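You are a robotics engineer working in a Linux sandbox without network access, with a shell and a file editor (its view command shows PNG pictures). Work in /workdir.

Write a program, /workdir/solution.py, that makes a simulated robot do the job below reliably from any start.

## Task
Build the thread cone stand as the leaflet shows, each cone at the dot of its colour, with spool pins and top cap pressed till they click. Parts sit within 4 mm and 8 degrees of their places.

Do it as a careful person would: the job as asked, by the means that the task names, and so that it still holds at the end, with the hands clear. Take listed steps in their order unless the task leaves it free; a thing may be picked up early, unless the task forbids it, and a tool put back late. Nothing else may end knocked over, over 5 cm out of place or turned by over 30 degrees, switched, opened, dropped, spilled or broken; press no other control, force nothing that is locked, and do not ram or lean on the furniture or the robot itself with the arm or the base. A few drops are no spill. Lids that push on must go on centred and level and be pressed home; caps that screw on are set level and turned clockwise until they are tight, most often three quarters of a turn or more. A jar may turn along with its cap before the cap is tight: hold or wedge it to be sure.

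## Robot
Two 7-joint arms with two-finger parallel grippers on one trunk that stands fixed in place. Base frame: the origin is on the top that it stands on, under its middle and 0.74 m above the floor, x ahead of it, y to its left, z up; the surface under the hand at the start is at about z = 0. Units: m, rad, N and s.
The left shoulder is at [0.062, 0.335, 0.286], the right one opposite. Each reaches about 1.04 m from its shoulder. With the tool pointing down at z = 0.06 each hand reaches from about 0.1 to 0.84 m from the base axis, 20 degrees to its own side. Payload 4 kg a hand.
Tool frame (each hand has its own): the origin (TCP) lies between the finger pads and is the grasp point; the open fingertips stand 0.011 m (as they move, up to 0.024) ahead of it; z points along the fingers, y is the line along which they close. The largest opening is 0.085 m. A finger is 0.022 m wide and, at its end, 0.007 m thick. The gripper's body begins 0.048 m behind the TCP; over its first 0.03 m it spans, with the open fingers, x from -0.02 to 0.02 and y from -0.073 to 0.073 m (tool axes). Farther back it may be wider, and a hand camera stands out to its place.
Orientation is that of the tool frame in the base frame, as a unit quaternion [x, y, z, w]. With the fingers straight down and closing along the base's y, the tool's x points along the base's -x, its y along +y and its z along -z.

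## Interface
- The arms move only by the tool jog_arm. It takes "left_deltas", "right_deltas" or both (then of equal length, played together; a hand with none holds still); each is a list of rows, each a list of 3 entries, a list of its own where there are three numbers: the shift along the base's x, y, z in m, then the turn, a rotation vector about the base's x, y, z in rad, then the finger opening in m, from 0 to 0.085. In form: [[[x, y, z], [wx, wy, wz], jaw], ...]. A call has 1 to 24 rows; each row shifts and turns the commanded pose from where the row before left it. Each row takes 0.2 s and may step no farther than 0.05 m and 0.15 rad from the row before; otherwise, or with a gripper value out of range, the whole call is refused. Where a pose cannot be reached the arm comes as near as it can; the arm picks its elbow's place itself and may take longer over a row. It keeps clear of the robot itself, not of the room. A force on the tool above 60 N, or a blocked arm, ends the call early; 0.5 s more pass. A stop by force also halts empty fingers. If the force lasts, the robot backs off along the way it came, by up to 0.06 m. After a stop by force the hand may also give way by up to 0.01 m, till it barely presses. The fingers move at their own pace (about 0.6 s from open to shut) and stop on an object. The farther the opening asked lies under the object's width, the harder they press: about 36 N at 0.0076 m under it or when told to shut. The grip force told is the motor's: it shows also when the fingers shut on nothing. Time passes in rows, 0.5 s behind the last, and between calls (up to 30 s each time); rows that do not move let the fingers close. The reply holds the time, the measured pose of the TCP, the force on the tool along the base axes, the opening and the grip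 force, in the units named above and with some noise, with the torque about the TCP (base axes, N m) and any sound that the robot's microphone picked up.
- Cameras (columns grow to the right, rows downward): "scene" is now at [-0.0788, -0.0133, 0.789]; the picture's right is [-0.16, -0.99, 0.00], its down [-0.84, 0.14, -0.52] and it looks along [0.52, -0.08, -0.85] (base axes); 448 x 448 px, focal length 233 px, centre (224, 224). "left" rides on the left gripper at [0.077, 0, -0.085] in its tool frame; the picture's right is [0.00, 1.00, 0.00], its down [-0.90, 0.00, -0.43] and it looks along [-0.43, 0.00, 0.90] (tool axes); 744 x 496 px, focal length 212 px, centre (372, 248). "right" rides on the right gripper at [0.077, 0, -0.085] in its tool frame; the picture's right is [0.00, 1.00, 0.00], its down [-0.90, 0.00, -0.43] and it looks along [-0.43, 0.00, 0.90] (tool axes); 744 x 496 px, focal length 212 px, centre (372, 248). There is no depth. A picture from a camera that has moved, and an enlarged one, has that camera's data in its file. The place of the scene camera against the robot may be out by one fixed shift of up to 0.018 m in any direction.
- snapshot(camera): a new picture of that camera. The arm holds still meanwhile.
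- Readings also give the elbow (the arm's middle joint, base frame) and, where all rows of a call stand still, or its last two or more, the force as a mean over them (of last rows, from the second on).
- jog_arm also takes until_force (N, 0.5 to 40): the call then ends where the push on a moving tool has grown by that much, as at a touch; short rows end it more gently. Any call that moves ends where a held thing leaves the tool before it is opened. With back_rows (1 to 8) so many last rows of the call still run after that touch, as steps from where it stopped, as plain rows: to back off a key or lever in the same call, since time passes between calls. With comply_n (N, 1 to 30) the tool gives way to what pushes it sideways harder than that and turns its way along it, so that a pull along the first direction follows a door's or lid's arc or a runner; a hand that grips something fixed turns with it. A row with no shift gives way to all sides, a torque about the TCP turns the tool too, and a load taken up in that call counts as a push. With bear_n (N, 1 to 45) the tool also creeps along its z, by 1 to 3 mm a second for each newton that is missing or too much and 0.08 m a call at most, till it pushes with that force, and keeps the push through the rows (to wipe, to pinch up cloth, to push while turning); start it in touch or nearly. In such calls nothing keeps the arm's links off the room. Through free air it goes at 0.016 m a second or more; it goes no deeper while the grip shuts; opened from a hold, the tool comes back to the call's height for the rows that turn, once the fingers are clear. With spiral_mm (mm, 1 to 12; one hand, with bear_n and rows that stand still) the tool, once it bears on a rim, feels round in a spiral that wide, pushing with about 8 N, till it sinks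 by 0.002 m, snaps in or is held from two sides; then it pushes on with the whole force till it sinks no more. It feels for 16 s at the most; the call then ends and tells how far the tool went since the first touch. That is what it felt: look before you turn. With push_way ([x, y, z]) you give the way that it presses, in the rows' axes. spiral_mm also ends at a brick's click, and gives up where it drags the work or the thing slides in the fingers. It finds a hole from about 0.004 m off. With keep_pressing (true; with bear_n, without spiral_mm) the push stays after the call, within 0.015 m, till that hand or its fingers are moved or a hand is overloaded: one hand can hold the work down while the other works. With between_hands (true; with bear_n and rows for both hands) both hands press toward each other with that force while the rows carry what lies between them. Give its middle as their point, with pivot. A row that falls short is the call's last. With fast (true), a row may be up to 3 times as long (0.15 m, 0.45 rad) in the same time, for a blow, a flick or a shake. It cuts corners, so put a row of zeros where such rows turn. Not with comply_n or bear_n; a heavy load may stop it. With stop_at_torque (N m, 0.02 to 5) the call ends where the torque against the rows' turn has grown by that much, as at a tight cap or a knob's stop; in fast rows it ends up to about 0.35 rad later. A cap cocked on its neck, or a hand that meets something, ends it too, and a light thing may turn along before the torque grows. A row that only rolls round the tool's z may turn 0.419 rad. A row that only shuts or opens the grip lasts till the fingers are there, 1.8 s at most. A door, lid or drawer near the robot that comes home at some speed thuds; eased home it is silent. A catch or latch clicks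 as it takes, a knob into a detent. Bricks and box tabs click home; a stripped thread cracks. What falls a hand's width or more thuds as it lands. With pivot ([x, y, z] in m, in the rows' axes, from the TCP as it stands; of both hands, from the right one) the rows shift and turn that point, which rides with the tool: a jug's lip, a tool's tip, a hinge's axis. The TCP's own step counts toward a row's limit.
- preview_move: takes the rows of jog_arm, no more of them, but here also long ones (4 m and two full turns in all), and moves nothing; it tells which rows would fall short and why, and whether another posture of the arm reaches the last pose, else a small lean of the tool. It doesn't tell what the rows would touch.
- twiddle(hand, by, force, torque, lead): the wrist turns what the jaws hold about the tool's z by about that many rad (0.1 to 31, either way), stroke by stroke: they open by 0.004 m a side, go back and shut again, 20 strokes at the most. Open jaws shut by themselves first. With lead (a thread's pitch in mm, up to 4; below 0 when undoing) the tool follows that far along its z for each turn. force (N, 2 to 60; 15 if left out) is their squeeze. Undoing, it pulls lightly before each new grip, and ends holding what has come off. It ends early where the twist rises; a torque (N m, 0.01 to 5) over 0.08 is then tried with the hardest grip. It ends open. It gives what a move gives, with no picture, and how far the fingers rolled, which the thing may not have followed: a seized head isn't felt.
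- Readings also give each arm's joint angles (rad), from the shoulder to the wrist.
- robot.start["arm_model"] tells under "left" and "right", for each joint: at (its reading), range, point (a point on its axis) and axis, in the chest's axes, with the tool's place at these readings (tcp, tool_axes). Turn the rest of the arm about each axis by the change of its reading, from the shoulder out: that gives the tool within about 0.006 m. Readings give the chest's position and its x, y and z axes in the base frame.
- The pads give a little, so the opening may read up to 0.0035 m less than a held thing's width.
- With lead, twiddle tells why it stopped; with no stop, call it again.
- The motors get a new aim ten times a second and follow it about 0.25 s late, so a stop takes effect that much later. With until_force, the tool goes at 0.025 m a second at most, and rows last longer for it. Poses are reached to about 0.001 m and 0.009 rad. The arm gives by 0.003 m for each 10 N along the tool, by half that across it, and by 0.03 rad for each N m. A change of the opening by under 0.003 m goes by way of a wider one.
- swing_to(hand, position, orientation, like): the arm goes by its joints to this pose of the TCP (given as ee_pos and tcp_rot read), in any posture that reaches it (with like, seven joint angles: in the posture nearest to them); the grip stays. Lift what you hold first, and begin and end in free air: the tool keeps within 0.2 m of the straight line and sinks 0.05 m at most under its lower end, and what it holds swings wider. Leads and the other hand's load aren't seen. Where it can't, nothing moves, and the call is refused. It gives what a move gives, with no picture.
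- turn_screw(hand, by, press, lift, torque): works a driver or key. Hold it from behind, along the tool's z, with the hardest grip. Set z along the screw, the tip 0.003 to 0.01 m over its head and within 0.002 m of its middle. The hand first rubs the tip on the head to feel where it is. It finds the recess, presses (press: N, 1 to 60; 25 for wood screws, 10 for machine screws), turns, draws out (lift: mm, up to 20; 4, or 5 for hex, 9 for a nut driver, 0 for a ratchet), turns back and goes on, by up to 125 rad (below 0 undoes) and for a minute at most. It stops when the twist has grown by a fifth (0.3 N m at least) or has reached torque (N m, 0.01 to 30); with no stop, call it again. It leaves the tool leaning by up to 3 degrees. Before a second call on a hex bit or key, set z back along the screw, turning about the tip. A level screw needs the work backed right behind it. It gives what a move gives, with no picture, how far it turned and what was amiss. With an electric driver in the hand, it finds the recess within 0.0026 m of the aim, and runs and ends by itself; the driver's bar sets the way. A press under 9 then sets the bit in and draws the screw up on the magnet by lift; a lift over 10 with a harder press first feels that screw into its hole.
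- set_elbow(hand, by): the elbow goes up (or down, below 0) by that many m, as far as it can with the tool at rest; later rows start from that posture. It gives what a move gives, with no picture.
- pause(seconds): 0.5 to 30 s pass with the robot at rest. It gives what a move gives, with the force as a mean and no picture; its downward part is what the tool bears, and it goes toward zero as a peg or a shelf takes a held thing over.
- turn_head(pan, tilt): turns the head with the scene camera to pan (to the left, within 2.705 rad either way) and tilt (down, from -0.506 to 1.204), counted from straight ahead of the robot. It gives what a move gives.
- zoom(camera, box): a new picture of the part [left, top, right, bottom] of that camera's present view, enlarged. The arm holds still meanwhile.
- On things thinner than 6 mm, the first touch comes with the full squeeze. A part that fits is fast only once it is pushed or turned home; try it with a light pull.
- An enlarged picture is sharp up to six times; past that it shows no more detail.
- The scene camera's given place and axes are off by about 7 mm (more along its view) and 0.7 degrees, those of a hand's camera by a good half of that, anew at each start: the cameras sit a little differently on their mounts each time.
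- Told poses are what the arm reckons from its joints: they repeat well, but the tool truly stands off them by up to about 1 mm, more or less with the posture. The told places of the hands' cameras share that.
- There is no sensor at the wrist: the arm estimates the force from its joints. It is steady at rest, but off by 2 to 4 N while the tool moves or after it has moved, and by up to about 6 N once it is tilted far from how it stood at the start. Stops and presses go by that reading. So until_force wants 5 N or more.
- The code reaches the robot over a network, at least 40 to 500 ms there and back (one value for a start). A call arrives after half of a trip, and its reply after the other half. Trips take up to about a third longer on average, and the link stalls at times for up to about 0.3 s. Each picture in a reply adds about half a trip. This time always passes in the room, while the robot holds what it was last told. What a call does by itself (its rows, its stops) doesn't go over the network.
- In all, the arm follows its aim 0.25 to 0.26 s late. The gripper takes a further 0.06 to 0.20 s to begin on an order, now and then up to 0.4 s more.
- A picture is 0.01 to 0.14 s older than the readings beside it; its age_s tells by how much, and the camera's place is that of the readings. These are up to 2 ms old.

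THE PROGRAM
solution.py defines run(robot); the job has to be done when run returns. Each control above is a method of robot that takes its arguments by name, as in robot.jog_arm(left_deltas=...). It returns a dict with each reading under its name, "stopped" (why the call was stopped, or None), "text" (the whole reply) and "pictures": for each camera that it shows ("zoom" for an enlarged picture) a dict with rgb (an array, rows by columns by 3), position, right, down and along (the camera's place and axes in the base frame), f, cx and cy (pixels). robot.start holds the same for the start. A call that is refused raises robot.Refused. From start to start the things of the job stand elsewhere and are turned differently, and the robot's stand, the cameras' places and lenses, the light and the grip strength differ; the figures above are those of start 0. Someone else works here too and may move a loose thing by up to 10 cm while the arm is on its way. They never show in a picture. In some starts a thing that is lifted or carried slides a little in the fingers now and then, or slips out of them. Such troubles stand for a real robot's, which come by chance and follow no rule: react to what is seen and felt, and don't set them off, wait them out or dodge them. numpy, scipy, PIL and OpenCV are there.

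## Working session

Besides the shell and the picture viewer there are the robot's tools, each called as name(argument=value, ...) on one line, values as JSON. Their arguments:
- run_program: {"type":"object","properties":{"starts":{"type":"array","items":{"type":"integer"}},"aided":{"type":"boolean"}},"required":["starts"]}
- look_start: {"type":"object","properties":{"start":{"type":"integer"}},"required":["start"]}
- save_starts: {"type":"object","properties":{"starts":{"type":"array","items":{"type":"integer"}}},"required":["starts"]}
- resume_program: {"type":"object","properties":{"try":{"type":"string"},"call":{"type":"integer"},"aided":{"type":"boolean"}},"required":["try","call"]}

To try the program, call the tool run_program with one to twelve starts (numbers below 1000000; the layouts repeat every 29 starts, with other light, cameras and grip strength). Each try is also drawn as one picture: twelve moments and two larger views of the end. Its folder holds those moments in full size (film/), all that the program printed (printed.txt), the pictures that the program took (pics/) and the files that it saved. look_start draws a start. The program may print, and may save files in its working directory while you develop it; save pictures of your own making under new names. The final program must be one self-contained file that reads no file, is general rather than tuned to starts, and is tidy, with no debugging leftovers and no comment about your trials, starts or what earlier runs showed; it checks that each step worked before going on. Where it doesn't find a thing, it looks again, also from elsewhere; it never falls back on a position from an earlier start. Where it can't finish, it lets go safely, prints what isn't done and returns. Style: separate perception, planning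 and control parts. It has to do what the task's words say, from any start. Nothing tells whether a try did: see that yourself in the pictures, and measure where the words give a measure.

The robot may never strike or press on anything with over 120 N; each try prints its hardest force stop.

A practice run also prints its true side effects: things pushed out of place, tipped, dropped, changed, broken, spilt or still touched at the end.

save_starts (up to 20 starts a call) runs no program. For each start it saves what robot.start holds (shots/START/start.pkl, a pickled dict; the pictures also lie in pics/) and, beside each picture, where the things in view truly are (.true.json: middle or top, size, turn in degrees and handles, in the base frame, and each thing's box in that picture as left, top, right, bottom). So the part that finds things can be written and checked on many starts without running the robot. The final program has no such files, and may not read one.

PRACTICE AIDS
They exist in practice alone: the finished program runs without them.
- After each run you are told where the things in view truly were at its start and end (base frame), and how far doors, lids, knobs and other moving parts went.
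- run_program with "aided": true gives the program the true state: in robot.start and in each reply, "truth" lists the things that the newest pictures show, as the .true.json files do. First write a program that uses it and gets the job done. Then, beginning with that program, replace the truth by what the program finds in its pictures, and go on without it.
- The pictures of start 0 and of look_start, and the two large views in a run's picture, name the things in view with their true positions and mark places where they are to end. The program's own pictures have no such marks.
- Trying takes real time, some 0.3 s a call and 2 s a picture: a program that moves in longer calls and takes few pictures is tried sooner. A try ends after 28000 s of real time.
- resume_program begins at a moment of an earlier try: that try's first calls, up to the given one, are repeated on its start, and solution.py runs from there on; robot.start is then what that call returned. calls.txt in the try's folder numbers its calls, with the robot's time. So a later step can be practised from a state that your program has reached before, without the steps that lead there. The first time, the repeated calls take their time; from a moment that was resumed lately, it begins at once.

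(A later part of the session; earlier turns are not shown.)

```bash
cd /workdir; cat src/a_head.py src/b_geometry.py src/c_shapes.py
```

```text
"""Builds the thread cone stand of the leaflet.

The file has five parts: geometry (poses, solids, the parts' shapes), perception (pictures to
poses), planning (reach, clearance, choice of grasps), control (the arms) and the job itself.
Lengths are in metres and angles in radians; poses are in the base frame unless named otherwise.
"""
import contextlib
import copy
import functools
import itertools
from collections import Counter, namedtuple
from dataclasses import dataclass, field

import cv2
import numpy as np
from scipy.ndimage import maximum_filter1d
from scipy.optimize import least_squares
from scipy.spatial import ConvexHull
from scipy.spatial.transform import Rotation

# ======================================================================================
# Geometry
# ======================================================================================

X, Y, Z = np.eye(3)


def unit(v):
    return np.asarray(v, float) / np.maximum(np.linalg.norm(v, axis=-1, keepdims=True), 1e-12)


def rot(rotvec):
    return Rotation.from_rotvec(rotvec).as_matrix()


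def rotvec_of(matrix):
    return Rotation.from_matrix(matrix).as_rotvec()


def angle_of(matrix):
    return np.arccos(np.clip((np.trace(matrix, axis1=-2, axis2=-1) - 1) / 2, -1, 1))


def rot_between(a, b):
    """The least rotation that takes the unit vector a to the unit vector b."""
    axis = np.cross(a, b)
    return rot(unit(axis) * np.arctan2(np.linalg.norm(axis), a @ b))


def wrap(angle, period=2 * np.pi):
    return (angle + period / 2) % period - period / 2


def compass(count, span=2 * np.pi):
    return np.arange(count) * span / count


class Pose:
    """A place p and an orientation R, whose columns are the frame's axes; or an array of them."""

    def __init__(self, p=(0, 0, 0), R=np.eye(3)):
        p, R = np.asarray(p, float), np.asarray(R, float)
        batch = np.broadcast_shapes(p.shape[:-1], R.shape[:-2])
        self.p, self.R = np.broadcast_to(p, batch + (3,)), np.broadcast_to(R, batch + (3, 3))

    def __matmul__(self, other):
        return Pose(self.p + (self.R @ other.p[..., None])[..., 0], self.R @ other.R)

    def __getitem__(self, index):
        return Pose(self.p[index], self.R[index])

    def __iter__(self):
        return (self[i] for i in range(len(self.p)))

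    def flat(self):
        return Pose(self.p.reshape(-1, 3), self.R.reshape(-1, 3, 3))

    def inverse(self):
        back = self.R.swapaxes(-1, -2)
        return Pose(-(back @ self.p[..., None])[..., 0], back)

    def to_world(self, points):
        return np.asarray(points) @ self.R.swapaxes(-1, -2) + (self.p[..., None, :] if self.p.ndim > 1 else self.p)

    def to_local(self, points):
        return (np.asarray(points) - self.p) @ self.R

    def shifted(self, by):
        return Pose(self.p + by, self.R)

    def at_height(self, z):
        return self.shifted(np.multiply.outer(z - self.p[..., 2], Z))

    def turned_about(self, point, turn):
        return Pose(point + turn @ (self.p - point), turn @ self.R)

    @property
    def axis(self):
        return self.R[..., 2]

    @property
    def tilt(self):
        return np.arccos(np.clip(self.R[..., 2, 2], -1, 1))

    @property
    def yaw(self):
        return np.arctan2(self.R[..., 1, 0], self.R[..., 0, 0])


def stack(poses):
    poses = [pose.flat() for pose in poses]
    return Pose(np.concatenate([pose.p for pose in poses]), np.concatenate([pose.R for pose in poses]))


def gap(a, b):
    """How far two poses differ, as a length."""
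    return max(np.linalg.norm(a.p - b.p), 0.15 * np.linalg.norm(rotvec_of(a.R @ b.R.T)))


def upright(p, yaw=0.0):
    return Pose(p, rot(np.multiply.outer(yaw, Z)))


def circle(radius, z, count=24, centre=(0, 0)):
    a = compass(count)
    return np.c_[centre[0] + radius * np.cos(a), centre[1] + radius * np.sin(a), np.full(count, z)]


def rectangle(hx, hy, z, centre=(0, 0)):
    return np.array([[centre[0] + sx * hx, centre[1] + sy * hy, z]
                     for sx, sy in ((-1, -1), (1, -1), (1, 1), (-1, 1))])


def level_grid(xs, ys):
    return np.stack(np.meshgrid(xs, ys, 0.0), -1).reshape(-1, 3)


def outline(corners):
    """The sides of a closed polygon, as pairs of end points."""
    return list(zip(corners, np.roll(corners, -1, axis=0)))


class Solid:
    """A convex body, with the straight edges, rims and cone walls that show in a picture."""

    def __init__(self, corners, lines=(), rings=(), walls=()):
        self.corners = np.asarray(corners, float)
        hull = ConvexHull(self.corners)
        self.planes, self.triangles = np.unique(hull.equations.round(7), axis=0), self.corners[hull.simplices]
        self.lines, self.rings, self.walls = list(lines), list(rings), list(walls)

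    def distance(self, points):
        """A lower bound of each point's distance from the body; below 0 inside it."""
        return (points @ self.planes[:, :3].T + self.planes[:, 3]).max(axis=-1)

    def hides(self, points, eye, skin):
        """Whether the body, grown by skin, lies between each point and the eye."""
        start = points @ self.planes[:, :3].T + self.planes[:, 3] - skin
        slope = (eye - points) @ self.planes[:, :3].T
        cross = -start / np.where(np.abs(slope) < 1e-12, 1e-12, slope)
        enter = np.where(slope < 0, cross, 0).max(axis=-1).clip(0)
        leave = np.where(slope >= 0, cross, 1).min(axis=-1).clip(None, 1)
        return enter < leave

    def surface(self, spacing):
        """Points spread over the surface; corners come first."""
        count = int(np.ptp(self.corners, axis=0).max() / spacing * 1.5) + 1
        shares = np.array([(i, j, count - i - j) for i in range(count + 1) for j in range(count + 1 - i)]) / count
        points = np.r_[self.corners, (shares @ self.triangles).reshape(-1, 3)]
        return points[np.unique(np.rint(points / spacing), axis=0, return_index=True)[1]]


def block(hx, hy, z0, z1, centre=(0, 0)):
    low, high = rectangle(hx, hy, z0, centre), rectangle(hx, hy, z1, centre)
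    return Solid(np.r_[low, high], lines=outline(low) + outline(high) + list(zip(low, high)))


def turned(profile, rims=(0, -1), count=24):
    """A convex body of revolution from (radius, z) pairs; rims lists the ones with a sharp edge."""
    return Solid(np.concatenate([circle(r, z, count) for r, z in profile]),
                 rings=[(*profile[i], 0, 0) for i in rims], walls=list(zip(profile, profile[1:])))


def prism(half_x, profile):
    return Solid([(x, y, z) for x in (-half_x, half_x) for y, z in profile])


def rod(a, b, radius):
    """A thick straight piece with rounded ends."""
    ball = np.concatenate([circle(0.7, -0.7, 4), circle(1, 0, 8), circle(0.7, 0.7, 4), [Z, -Z]]) * radius
    return Solid(np.r_[ball + a, ball + b])


class Shape:
    """A rigid thing: solids and marks (circles and lines on their faces), z up from its foot."""

    def __init__(self, solids, rings=(), lines=()):
        self.solids = solids
        self.rings = [r for s in solids for r in s.rings] + list(rings)
        self.lines = [line for s in solids for line in s.lines] + list(lines)
        self.walls = [w for s in solids for w in s.walls]
        self.corners = np.concatenate([s.corners for s in solids])
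        self.height = self.corners[:, 2].max()
        self.middle = Z * self.height / 2
        self.radius = np.linalg.norm(self.corners - self.middle, axis=1).max()

    def surface(self):
        return np.concatenate([s.surface(0.005) for s in self.solids])

    def ends(self):
        """The shape with only those of its edges that run across its axis."""
        shape = copy.copy(self)
        shape.walls, shape.lines = [], [(a, b) for a, b in self.lines if a[2] == b[2]]
        return shape

    def edges(self, eye, spacing):
        """Points along the edges that show from the eye (own frame), and their directions."""
        lines = list(self.lines)
        for (r0, z0), (r1, z1) in self.walls:
            cosine = (r0 + (r1 - r0) * (eye[2] - z0) / (z1 - z0)) / max(np.hypot(*eye[:2]), 1e-9)
            if abs(cosine) < 1:
                for a in np.arctan2(eye[1], eye[0]) + np.array([-1, 1]) * np.arccos(cosine):
                    out = np.array([np.cos(a), np.sin(a), 0])
                    lines.append((r0 * out + z0 * Z, r1 * out + z1 * Z))
        points, directions = [], []
        for a, b in lines:
            count = int(np.clip(np.linalg.norm(b - a) / spacing, 2, 40))
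            points.append(a + np.outer((np.arange(count) + 0.7) / (count + 0.4), b - a))
            directions.append(np.tile(unit(b - a), (count, 1)))
        for r, z, x, y in self.rings:
            ring = circle(r, z, int(np.clip(2 * np.pi * r / spacing, 12, 90)), (x, y))
            points.append(ring)
            directions.append(np.cross(Z, ring - [x, y, z]) / r)
        points, directions = np.concatenate(points), np.concatenate(directions)
        shown = ~self.hides(points, eye, -0.00005)
        return points[shown], directions[shown]

    def hides(self, points, eye, skin):
        return np.any([s.hides(points, eye, skin) for s in self.solids], axis=0)

    def distance(self, points):
        return np.min([s.distance(points) for s in self.solids], axis=0)


class Relief:
    """The height of what stands on each spot of the table; bodies are (shape, pose) pairs."""

    CORNER, EXTENT = np.array([-0.3, -1.0]), np.array([1.6, 2.0])

    def __init__(self, bodies, margin, floor=0.0):
        self.cell = max(0.0015, margin / 4)
        self.heights = np.full((self.EXTENT / self.cell).astype(int), floor + margin, np.float32)
        for shape, pose in bodies:
            for solid in shape.solids:
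                self._raise(solid, pose, margin)

    def _index(self, points):
        return np.rint((points[..., :2] - self.CORNER) / self.cell).astype(int).clip(0, np.add(self.heights.shape, -1))

    def _raise(self, solid, pose, margin):
        corners = pose.to_world(solid.corners)
        low, high = self._index(corners.min(axis=0) - margin), self._index(corners.max(axis=0) + margin) + 1
        x, y = (self.CORNER[i] + self.cell * np.arange(low[i], high[i]) for i in (0, 1))
        normals = solid.planes[:, :3] @ pose.R.T
        rise = np.where(np.abs(normals[:, 2]) < 1e-6, 1e-6, normals[:, 2])
        z = (margin - solid.planes[:, 3] + normals @ pose.p
             - x[:, None, None] * normals[:, 0] - y[:, None] * normals[:, 1]) / rise
        top = np.minimum(z[..., rise > 0].min(axis=-1), corners[:, 2].max() + margin)
        patch = self.heights[low[0]:high[0], low[1]:high[1]]
        np.maximum(patch, np.where(top > z[..., rise < 0].max(axis=-1), top, 0), out=patch)

    def under(self, points):
        index = self._index(points)
        return self.heights[index[..., 0], index[..., 1]]

    def lack(self, points):
        """How far each set of points must rise to be clear; below 0 where it is."""
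        return (self.under(points) - points[..., 2]).max(axis=-1)


COLOURS = ("yellow", "red", "green", "blue")

# The project board, a pink mat with a rack: x runs along the rack, y points to the leaflet.
MAT_TOP = 0.006
MAT_HALF = (0.336, 0.195)
RACK_Y = 0.095
PIN_SLOTS, MAST_SLOTS = (-0.125, -0.075, 0.075, 0.125), (-0.025, 0.025)
PIN_SLOT_FLOOR = 0.013
BOARD = Shape([block(*MAT_HALF, 0, MAT_TOP)]
              + [block(half, 0.018, MAT_TOP - 0.001, 0.0265, (side * x, RACK_Y))
                 for half, x in ((0.02, 0.025), (0.046, 0.097)) for side in (-1, 1)])
LEAFLET = Shape([prism(0.215, [(0.2, 0), (0.352, 0.27), (0.365, 0.27), (0.4, 0)])])

# The table round the board, and the wall that it stands against.
TABLE_LOW, TABLE_HIGH = np.array([-0.7, -0.45]), np.array([0.57, 0.4])
WALL_Y = 0.425
WALL = Shape([block(1.3, 0.2, 0, 1.4, (0, WALL_Y + 0.2))])

# The base plate: its origin is under the mast socket, x runs along the row of holes and y points
# away from the coloured dots.
PLATE_TOP, SOCKET_TOP = 0.018, 0.044
HOLES_X = (-0.118, -0.048, 0.048, 0.118)
DOTS_Y, DOT_RADIUS = -0.039, 0.006
PLATE = Shape([block(0.155, 0.044, 0, PLATE_TOP, (0, -0.004)), block(0.012, 0.012, PLATE_TOP - 0.001, SOCKET_TOP)],
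              rings=[(r, PLATE_TOP, x, y) for x in HOLES_X for r, y in ((0.003, 0), (DOT_RADIUS, DOTS_Y))],
              lines=outline(rectangle(0.0063, 0.0063, SOCKET_TOP)))

BAR_SOLIDS = [block(0.132, 0.008, 0.0001, 0.0099), block(0.012, 0.011, 0, 0.01)]
BAR_EYELETS = [(r, z, x, 0) for x in HOLES_X for r in (0.0027, 0.0056) for z in (0, 0.01)]
BAR_WITH_PEG = Shape(BAR_SOLIDS + [turned([(0.003, 0.009), (0.003, 0.0173), (0.0019, 0.0187)], rims=(2,))],
                     rings=BAR_EYELETS)


@dataclass(eq=False)
class Kind:
    """A sort of part.

    The fingers may hold it between the heights of zone and aim at the height grip, where it is
    width thick. It looks the same in so many turns round its axis, and upside down if two_ended;
    on its side its axis dips by slope. Slim parts come in the rack. The first solid of its shape is
    of the material. Spare grips are (x, width) pairs, off its axis.
    """
    name: str
    shape: Shape
    material: str
    width: float
    grip: float
    zone: tuple
    turns: int = 24
    two_ended: bool = False
    slope: float = 0.0
    slim: bool = False
    spare_grips: tuple = ()

    @property
    def round(self):
        return self.turns > 4

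    def symmetries(self):
        turns = upright(np.zeros(3), compass(self.turns))
        return stack([turns] + [turns @ Pose(Z * self.shape.height, rot(np.pi * Y))] * self.two_ended)


PIN = Kind("spool pin", Shape([turned([(0.0045, 0.012), (0.0045, 0.0718), (0.003, 0.075)], rims=(0, 2)),
                               turned([(0.003, 0), (0.003, 0.013)], rims=(0,))]),
           "steel", 0.009, 0.056, (0.035, 0.072), slim=True)
HOLDER = Kind("cone holder", Shape([turned([(0.0201, 0), (0.01655, 0.034)])],
                                   rings=[(0.0049, z, 0, 0) for z in (0, 0.034)]),
              "grey", 0.04, 0.019, (0.004, 0.034), slope=0.104)
CONE_SHAPE = Shape([turned([(0.0262, 0.0069), (0.0295, 0.0126), (0.0215, 0.0957), (0.019, 0.099)], rims=(1, 3)),
                    turned([(0.025, 0), (0.0241, 0.008)], rims=(0,)), turned([(0.0143, 0.0989), (0.0129, 0.112)])],
                   rings=[(0.0099, 0.112, 0, 0)])
CONES = {colour: Kind(colour + " cone", CONE_SHAPE, colour, 0.048, 0.083, (0.05, 0.096), slope=0.096)
         for colour in COLOURS}
LOWER_MAST = Kind("lower mast", Shape([block(0.0058, 0.0058, 0, 0.105)]),
                  "steel", 0.012, 0.086, (0.06, 0.105), turns=4, two_ended=True, slim=True)
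JOINER_MOUTHS = outline(rectangle(0.0064, 0.0064, 0)) + outline(rectangle(0.0064, 0.0064, 0.048))
JOINER = Kind("mast joiner", Shape([block(0.01, 0.01, 0, 0.048)], lines=JOINER_MOUTHS),
              "black", 0.02, 0.034, (0.012, 0.048), turns=4, two_ended=True)
UPPER_MAST = Kind("upper mast", Shape([block(0.0058, 0.0058, 0, 0.0843), block(0.0042, 0.0042, 0.084, 0.0935),
                                       turned([(0.003, 0.093), (0.003, 0.1016), (0.0019, 0.103)], rims=(2,))]),
                  "steel", 0.012, 0.066, (0.04, 0.084), turns=4, slim=True)
BAR = Kind("guide bar", Shape(BAR_SOLIDS, rings=BAR_EYELETS,
                              lines=outline(rectangle(0.0045, 0.0045, 0)) + outline(rectangle(0.0045, 0.0045, 0.01))),
           "black", 0.022, 0.005, (0, 0.01), turns=2, two_ended=True,
           spare_grips=tuple((x, 0.016) for x in (0.035, 0.06, 0.09, 0.12)))
CAP = Kind("top cap", Shape([turned([(0.011, 0), (0.011, 0.016), (0.01, 0.018), (0.007, 0.02)], rims=(0, 1))],
                            rings=[(r, 0, 0, 0) for r in (0.0032, 0.0042)]),
           "brass", 0.022, 0.010, (0.001, 0.016))
LOOSE_PARTS = [HOLDER] * 4 + list(CONES.values()) + [JOINER, BAR, CAP]
RACKED_PARTS = [PIN] * 4 + [LOWER_MAST, UPPER_MAST]
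TALLEST = 0.125

# One step of the leaflet: the part's foot ends at (x, 0, z) in the plate's frame, after sliding
# down by entry; on is the step whose part takes it up, or None for the plate itself.
Step = namedtuple("Step", "kind x z entry on clicks", defaults=(None, False))


def leaflet_steps(dot_colours):
    pins = [Step(PIN, x, 0.006, 0.012, clicks=True) for x in HOLES_X]
    holders = [Step(HOLDER, pin.x, PLATE_TOP, 0.063, pin) for pin in pins]
    cones = [Step(CONES[colour], pin.x, PLATE_TOP, 0.063, pin) for pin, colour in zip(pins, dot_colours)]
    lower = Step(LOWER_MAST, 0, PLATE_TOP, 0.026)
    joiner = Step(JOINER, 0, 0.101, 0.022, lower)
    upper = Step(UPPER_MAST, 0, 0.127, 0.022, joiner)
    bar = Step(BAR, 0, 0.2115, 0.0185, upper)
    cap = Step(CAP, 0, 0.2215, 0.0087, bar, clicks=True)
    return pins + holders + cones + [lower, joiner, upper, bar, cap]


# The robot's own head post and arm columns.
POST = Shape([turned([(0.046, 0), (0.046, 0.08)], count=12), block(0.078, 0.028, 0.07, 0.115),
              rod([0, 0, 0.1], [-0.08, 0, 0.72], 0.025)])
COLUMNS = Shape([rod([0.06, y, 0], [0.06, y, 0.3], 0.055) for y in (-0.333, 0.333)])

# The tool's orientation with the fingers straight down, and a hand camera's pose in the tool frame.
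DOWN = np.diag([-1.0, 1.0, -1.0])
CAMERA = Pose([0.077, 0, -0.0843], rot(-0.4452 * Y) @ rot(np.pi / 2 * Z))


def fingertip_reach(opening):
    """How far the fingertips stand ahead of the TCP."""
    return np.sqrt(0.057 ** 2 - (opening / 2 - 0.006) ** 2) - 0.0328


@functools.lru_cache(maxsize=None)
def finger_shape(millimetres):
    """The pads, their links and the palm in the tool frame, at an opening."""
    y, tip = millimetres / 2000, fingertip_reach(millimetres / 1000)
    pad = [(y, tip), (y + 0.0075, tip), (y + 0.014, tip - 0.008), (y + 0.014, tip - 0.0375), (y, tip - 0.0375)]
    links = [(y, tip - 0.037), (y + 0.016, tip - 0.036), (y + 0.033, tip - 0.046),
             (0.064 + y / 4, -0.09), (0, -0.1), (0, -0.048)]
    return Shape([prism(half, np.multiply(profile, [side, 1]))
                  for half, profile in ((0.011, pad), (0.019, links)) for side in (-1, 1)])


WRIST = Shape([turned([(0.045, -0.3), (0.038, -0.22), (0.038, -0.098)], count=12),
               block(0.03, 0.017, -0.12, -0.082, (0.07, 0)), block(0.014, 0.025, -0.122, -0.082, (-0.043, 0)),
               block(0.024, 0.047, -0.17, -0.136, (0.058, 0))])


@functools.lru_cache(maxsize=None)
def hand_points(*openings):
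    """Points on the hand in the tool frame, with the fingers at each of the openings (mm)."""
    fingers = [solid.surface(0.007 if i < 2 else 0.014)
               for opening in openings for i, solid in enumerate(finger_shape(opening).solids)]
    return np.concatenate(fingers + [solid.surface(0.02) for solid in WRIST.solids])
```

```bash
cd /workdir; cat src/i_plan.py
```

```text
OPEN = 0.085
HOVER = 0.06
GRASP_PLAY, TIGHT_PLAY, RELEASE_PLAY = 0.02, 0.009, 0.012
ELBOW_ROOM = 0.085
STAND_ROOM = 0.15
SEATED = 0.005
GENTLE_STEP = 0.001

# A way to hold a part: the tool's pose in the part's frame, the part's width there, and the
# opening with which the fingers come down.
Hold = namedtuple("Hold", "cost pitch pose width opening")

# A way to move a part: the arm takes it at the tool pose grasp.
Transfer = namedtuple("Transfer", "cost arm grasp hold")


@dataclass
class Load:
    """A part in the fingers: its pose in the tool's frame when they took it and now, and the width that they read."""
    kind: Kind
    taken: Pose
    held: Pose
    width: float
    setbacks: int = 0

    @property
    def points(self):
        return self.held.to_world(self.kind.shape.surface)


def millimetres(length):
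    return round(min(length, OPEN) * 1000)


@functools.lru_cache(maxsize=None)
def holds(kind, anyhow):
    """The ways to hold a part, cheapest first; with anyhow also those that only do to put it aside."""
    tip = fingertip_reach(kind.width)
    zone = np.outer(np.arange(*kind.zone, 0.0005), Z)
    enough = min(0.017, 0.8 * np.ptp(kind.zone))
    found = []
    for pitch in np.radians([0] + [side * a for a in (12, 24, 35, 45, 55, 70, 90, 115, 135) for side in (1, -1)]):
        turn = rot(-Y * pitch) @ DOWN
        for depth, aside in itertools.product((0.012, 0.007, 0.0033, 0.001, -0.002, -0.0045, -0.0065),
                                              (0, -0.006, 0.006) if abs(pitch) > 0.3 else (0,)):
            pose = Pose(kind.grip * Z + turn @ [aside, 0, depth - tip], turn)
            x, _, z = pose.to_local(zone).T
            covered = 0.0005 * ((np.abs(x) < 0.0105) & (z < tip - 0.0005) & (z > tip - 0.036)).sum()
            if covered >= 0.004:
                cost = 3 * min(pitch ** 2, 1.5 * abs(pitch)) + 3 * (1 - min(covered / enough, 1)) ** 2
                cost += 40 * abs(aside) + 10 * (0.012 - depth) + 0.1 * (pitch < 0)
                found.append(Hold(cost, pitch, pose, kind.width, kind.width + GRASP_PLAY))
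    found += [Hold(hold.cost + 2 + 15 * abs(x), hold.pitch, hold.pose.shifted(x * X), width, width + GRASP_PLAY)
              for hold in found if abs(hold.pitch) < 0.5 for x, width in kind.spare_grips if anyhow]
    found += [hold._replace(cost=hold.cost + 1.2, opening=hold.width + TIGHT_PLAY) for hold in found]
    return sorted(found, key=lambda hold: hold.cost)


def hovering(tools):
    """The poses from which the tool comes down: above it, in the plane between the fingers."""
    closing = tools.R[..., 1]
    return tools.shifted(HOVER * unit(Z - closing * closing[..., 2:]))


def around_mouth(tool):
    """Level offsets at which to try a mouth: first across the closing line, which the camera measures worst."""
    across = unit(np.cross(tool.R[:, 1], Z))
    pattern = [(0, 0), (2, 0), (-2, 0), (4, 0), (-4, 0), (1, 1.7), (-1, -1.7), (-1, 1.7), (1, -1.7)]
    return 0.0009 * np.array(pattern) @ [across, np.cross(Z, across)]


def parked(arm):
    """Tool poses high above the work and out of the other arm's way, the farthest aside first."""
    bearings = np.sign(arm.chain.shoulder[1] * arm.chain.axes[0, 2]) * np.array([0.6, 0.1, -0.2])
    return arm.chain.forward(np.array([[bearing, 0.3, 0, 0.75, 0, 0.85, 0] for bearing in bearings]))[0]


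def raised(arm):
    """The tool's first pose, above all that may stand on the table and with the last joint well in range."""
    last_axis = arm.chain.forward(arm.joints[None])[2][0, 6]
    return Pose([min(arm.aim.p[0], 0.45), arm.aim.p[1], 0.43], rot(-last_axis * np.sign(arm.joints[6])) @ arm.aim.R)


class Planner:
    """Chooses poses and paths in the room as the bench has it, leaving out the thing to be taken."""

    def __init__(self, bench, without=None):
        self.bench = bench
        self.bodies = bench.bodies(without)
        self.trunk = [(POST, Pose()), (COLUMNS, Pose())]
        self.wall = [(WALL, bench.board)]

    def near(self):
        return [(Relief(self.bodies + self.trunk + self.wall, margin), margin, price)
                for margin, price in ((0.0025, np.inf), (0.007, 2.0), (0.016, 0.7))]

    def sky(self):
        return Relief(self.bodies, 0.022, TALLEST)

    def wide(self):
        return Relief(self.bodies + self.trunk[:1], 0.065)

    def bare(self):
        return Relief(self.bodies + self.trunk + self.wall, 0.0)

    def crowding(self, tools, points):
        """What tool poses cost for bringing the points (tool frame) near other things."""
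        world = tools.to_world(points)
        world[..., 2] -= 0.004 * (points[:, 2] < -0.025)
        return sum(np.where(relief.lack(world) > margin - 0.0012, price, 0) for relief, margin, price in self.near)

    def reached(self, arm, tools):
        """The arm's postures at the tool poses, and which of them it can take with its links clear."""
        q, reached, joints = arm.chain.solve(tools)
        shares = np.linspace(0, 1, 6)[:, None]
        links = [joints[:, None, a] + shares * (joints[:, None, b] - joints[:, None, a]) for a, b in ((1, 3), (3, 5))]
        reached &= self.bench.wall_gap(joints[:, 3:]).min(axis=1) > ELBOW_ROOM
        reached &= (np.abs(q[:, 6]) < 2.2) | (not arm.hemmed_in)
        return q, reached & (self.wide.lack(np.concatenate(links, axis=1)) < 0)

    def effort(self, arm, tools, points=None):
        """What tool poses cost the arm; with points (tool frame) it must also be able to lift these clear."""
        lifted = tools if points is None else tools.shifted(np.outer(self.sky.lack(tools.to_world(points)) + 0.01, Z))
        q, reached = self.reached(arm, stack([tools, lifted]))
        cost = np.where(reached, strain(q), np.inf).reshape(2, -1).max(axis=0)
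        to_other_arm = np.linalg.norm((tools.p - arm.chain.shoulder * [1, -1, 1])[:, :2], axis=1)
        return cost + 0.06 * np.abs(q[:len(cost), 6] - arm.joints[6]) + 30 * (0.2 - to_other_arm).clip(0)

    def transfers(self, thing, goals, arms, limit, anyhow=False):
        """The ways to take the thing to one of the goal poses that cost less than limit, cheapest first."""
        sources = thing.pose @ thing.kind.symmetries
        found, efforts = [], {}
        for hold in holds(thing.kind, anyhow):
            if hold.cost > limit:
                break
            grasps, places = sources @ hold.pose, goals @ hold.pose
            alike = hold.pitch, hold.pose.p[0].round(1)
            if alike not in efforts:
                bulk = np.r_[hand_points(millimetres(hold.opening)), hold.pose.to_local(thing.kind.shape.corners)]
                biases = [arm.reluctance + thing.setbacks[arm, hold.pitch] for arm in arms]
                efforts[alike] = [(arm, self.effort(arm, grasps, bulk) + bias, self.effort(arm, places, bulk))
                                  for arm, bias in zip(arms, biases)]
            able = [entry for entry in efforts[alike] if hold.cost + entry[1].min() + entry[2].min() < limit]
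            if not able:
                continue
            taking, leaving = (hand_points(millimetres(hold.width), millimetres(opening))
                               for opening in (hold.opening, hold.width + RELEASE_PLAY))
            take = hold.cost + self.crowding(grasps, taking) + 0.5 * (np.pi - grasps.tilt) + 6 * grasps.R[:, 2, 1] ** 2
            leave = self.crowding(places, leaving) if take.min() < limit else np.inf
            for arm, there, back in able:
                cost = take + there + (leave + back).min()
                found += [Transfer(cost[i], arm, grasps[i], hold) for i in np.flatnonzero(cost < limit)]
            if found:
                limit = min(limit, min(way.cost for way in found) + 2.5)
        return varied(sorted(found, key=lambda way: way.cost))

    def placings(self, arm, load, goals):
        """Those of the goal poses at which the arm can leave its load, best first; at worst the fingers
        graze something on the last millimetres."""
        tools = goals @ load.held.inverse()
        hand = hand_points(millimetres(load.width), millimetres(load.width + RELEASE_PLAY))
        grazing = np.where(self.bare.lack(tools.to_world(hand)) < 0.002, 10, np.inf)
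        cost = self.effort(arm, tools, np.r_[hand, load.points]) + np.minimum(self.crowding(tools, hand), grazing)
        return [goals[i] for i in cheapest(cost, 4)]

    def peeks(self, arm, load, goal, step):
        """Tool poses near the goal from which the camera sees both the load and where it goes in."""
        offsets = np.r_[circle(0.016, 0.022, 8), circle(0.034, 0.026, 8), circle(0.06, 0.03, 8)] + step.entry * Z
        parts = goal.shifted(offsets)
        tools = parts @ load.held.inverse()
        target = self.bench.target(step)
        mouth = np.concatenate([circle(r, step.entry + 0.001, 8) + goal.p for r in (0.005, 0.012)])
        others = [t.body for t in self.bench.seated.values() if t.pose is not target[1]]
        cost = self.effort(arm, tools) + 25 * np.linalg.norm(offsets[:, :2], axis=1)
        cost += self.crowding(tools, np.r_[hand_points(millimetres(load.width)), load.points])
        for i in np.flatnonzero(np.isfinite(cost)):
            screens = others + [(load.kind.shape, parts[i]), (finger_shape(millimetres(load.width)), tools[i])]
            cost[i] += 5 * (1 - in_sight(mouth, (tools[i] @ CAMERA).p, screens).mean())
        return [tools[i] for i in cheapest(cost, 5)]

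    def viewpoints(self, arm, points, distance, near, unlike=()):
        """Tool poses from which the camera sees the points, best first: close to the pose near, and
        turned and moved away from those in unlike."""
        middle = points.mean(axis=0)
        outward = unit(np.cross(middle - arm.chain.shoulder, Z))
        leans = rot(np.outer((0, 0.4, 0.8, -0.4), outward))
        turns = (leans[:, None] @ rot(np.outer(compass(12), Z)) @ DOWN).reshape(-1, 3, 3)
        ways = unit(np.concatenate([[Z], circle(0.35, 1, 6), circle(0.8, 1, 8)]))
        eyes = middle + np.concatenate([ways * distance * more for more in (1, 1.25)])
        hidden = np.array([1 - in_sight(points, eye, self.bodies + self.trunk).mean() for eye in eyes])
        cost = 6 * hidden + 2 * (1 - unit(eyes - middle)[:, 2]) + 6 * np.linalg.norm(eyes - middle, axis=1)
        tools = Pose(eyes[:, None] - turns @ CAMERA.p, turns).flat()
        local = (tools @ CAMERA).inverse().to_world(points)
        across, down = (local[..., :2] / np.maximum(local[..., 2:], 1e-3)).transpose(2, 0, 1)
        cost = np.repeat(cost, len(turns)) + 6 * ((np.abs(across) > 1.2) | (down < -0.95) | (down > 0.08)).mean(axis=1)
        cost += 0.3 * angle_of(tools.R @ near.R.T) + np.linalg.norm(tools.p - near.p, axis=1)
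        for other in unlike:
            cost += 2 * (1.7 - angle_of(tools.R @ other.R.T)).clip(0)
            cost += 12 * (0.14 - np.linalg.norm(tools.p - other.p, axis=1)).clip(0)
        best = cheapest(cost, 500)
        tools, hand = tools[best], hand_points(millimetres(arm.width))
        cost = cost[best] + self.effort(arm, tools) + 2 * self.crowding(tools, hand)
        cost[self.sky.lack(tools.to_world(hand)) > 0] = np.inf
        return [tools[i] for i in cheapest(cost, 6)]

    def free_spots(self, kind, arms):
        """A few level, free places for a part that the arms reach with ease, as its standing poses."""
        bench, ground = self.bench, self.bench.ground
        grid = level_grid(np.arange(0.15, 0.7, 0.02), np.arange(-0.45, 0.45, 0.02))
        grid[:, 2] = ground.under(grid)
        spots = upright(grid[:, None], bench.plate.yaw + np.array([0, np.pi / 2])).flat()
        outline_points = kind.shape.surface[::3, None] * [1, 1, 0] + circle(0.012, 0, 4)
        pads = spots.to_world(np.r_[outline_points.reshape(-1, 3), circle(0.03, 0, 24)])
        spans = np.array([np.linalg.norm((spots.p - arm.chain.shoulder)[:, :2], axis=1) for arm in arms])
        aside = bench.stand_gap(spots.p)
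        cost = 20 * (np.abs(spans - 0.47) - 0.1).clip(0).sum(axis=0) + aside + 60 * (STAND_ROOM - aside).clip(0)
        relief, margin, _ = self.near[-1]
        inner, outer = spots.to_world(circle(0.055, 0)), spots.to_world(circle(0.08, 0))
        for points, price in ((pads, np.inf), (inner, 2.0), (outer, 0.7)):
            cost += np.where(relief.lack(points + 0.008 * Z) > margin, price, 0)
        cost[(np.ptp(ground.under(pads), axis=1) > 0.001) | (spots.p[:, 2] > MAT_TOP + 0.001)] = np.inf
        chosen = []
        for i in cheapest(cost, 400):
            if len(chosen) < 3 and all(np.linalg.norm(spots.p[i] - other.p) > 0.12 for other in chosen):
                chosen.append(spots[i])
        return chosen

    def routes(self, arm, goal, load=None):
        """Paths from the arm's pose to the goal that are in reach and clear, the simplest first."""
        start = arm.aim
        points = hand_points(millimetres(arm.width), millimetres(arm.opening if load is None else load.width))
        points = points if load is None else np.r_[points, load.points]
        short = straight(start, goal, 0.005)
        if len(short.p) < 13 and (self.crowding(short, points) < 2).all() and self._feasible(arm, short):
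            yield straight(start, goal)
        inner = [self._drawn_in(arm, pose) for pose in (start, goal)]
        for a, b in ((start, goal), inner, (inner[0], Pose(inner[0].p, goal.R)), (Pose(inner[1].p, start.R), inner[1])):
            for windings in (0, 1, -1):
                path = stack([start, straight(start, a, 0.03), straight(a, b, 0.03, windings), straight(b, goal, 0.03)])
                heights = path.p[:, 2] + maximum_filter1d(self.sky.lack(path.to_world(points)).clip(0), 3)
                heights = np.minimum(np.maximum.accumulate(heights), np.maximum.accumulate(heights[::-1])[::-1])
                path = stack([path.at_height(heights), goal])
                if self._feasible(arm, path) and self._keeps_off(path.to_world(points)):
                    yield path

    def _keeps_off(self, points):
        """Whether the points along a path stay off the wall and the trunk; from close by they may draw away."""
        gaps = np.minimum(POST.distance(points), COLUMNS.distance(points)).min(axis=1)
        return gaps.min() > min(0.004, gaps[0] - 0.0005) and self.bench.wall_gap(points).min() > 0.03

    def _feasible(self, arm, path):
        """Whether the arm can follow the path; it may begin at a pose that would not be chosen."""
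        q, reached = self.reached(arm, path)
        roll = np.unwrap(np.r_[arm.joints[6], q[:, 6]])
        in_range = abs(roll[-1]) < np.pi and np.abs(roll).max() < max(3.0, abs(roll[1]) + 0.2)
        return in_range and reached[min(reached.argmax(), len(q) // 3):].all()

    @staticmethod
    def _drawn_in(arm, tool):
        """The pose shifted so that the wrist is at an easy distance, toward the arm's own side of the post."""
        wrist = arm.chain.wrist_offset(tool) * [1, 1, 0]
        side = np.sign(arm.chain.shoulder[1])
        bearing = side * np.clip(side * np.arctan2(wrist[1], wrist[0]), -0.8, -0.45 if arm.hemmed_in else np.pi)
        span = np.clip(np.linalg.norm(wrist), 0.38, 0.5)
        return tool.shifted(span * np.array([np.cos(bearing), np.sin(bearing), 0]) - wrist)


def cheapest(cost, count):
    order = np.argsort(cost)[:count]
    return order[np.isfinite(cost[order])]


def varied(transfers, count=10):
    """The first transfers that differ clearly from each other."""
    kept = []
    for way in transfers:
        alike = any(way.arm is old.arm and angle_of(way.grasp.R @ old.grasp.R.T) <= 0.35 for old in kept)
        if len(kept) < count and not alike:
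            kept.append(way)
    return kept
```

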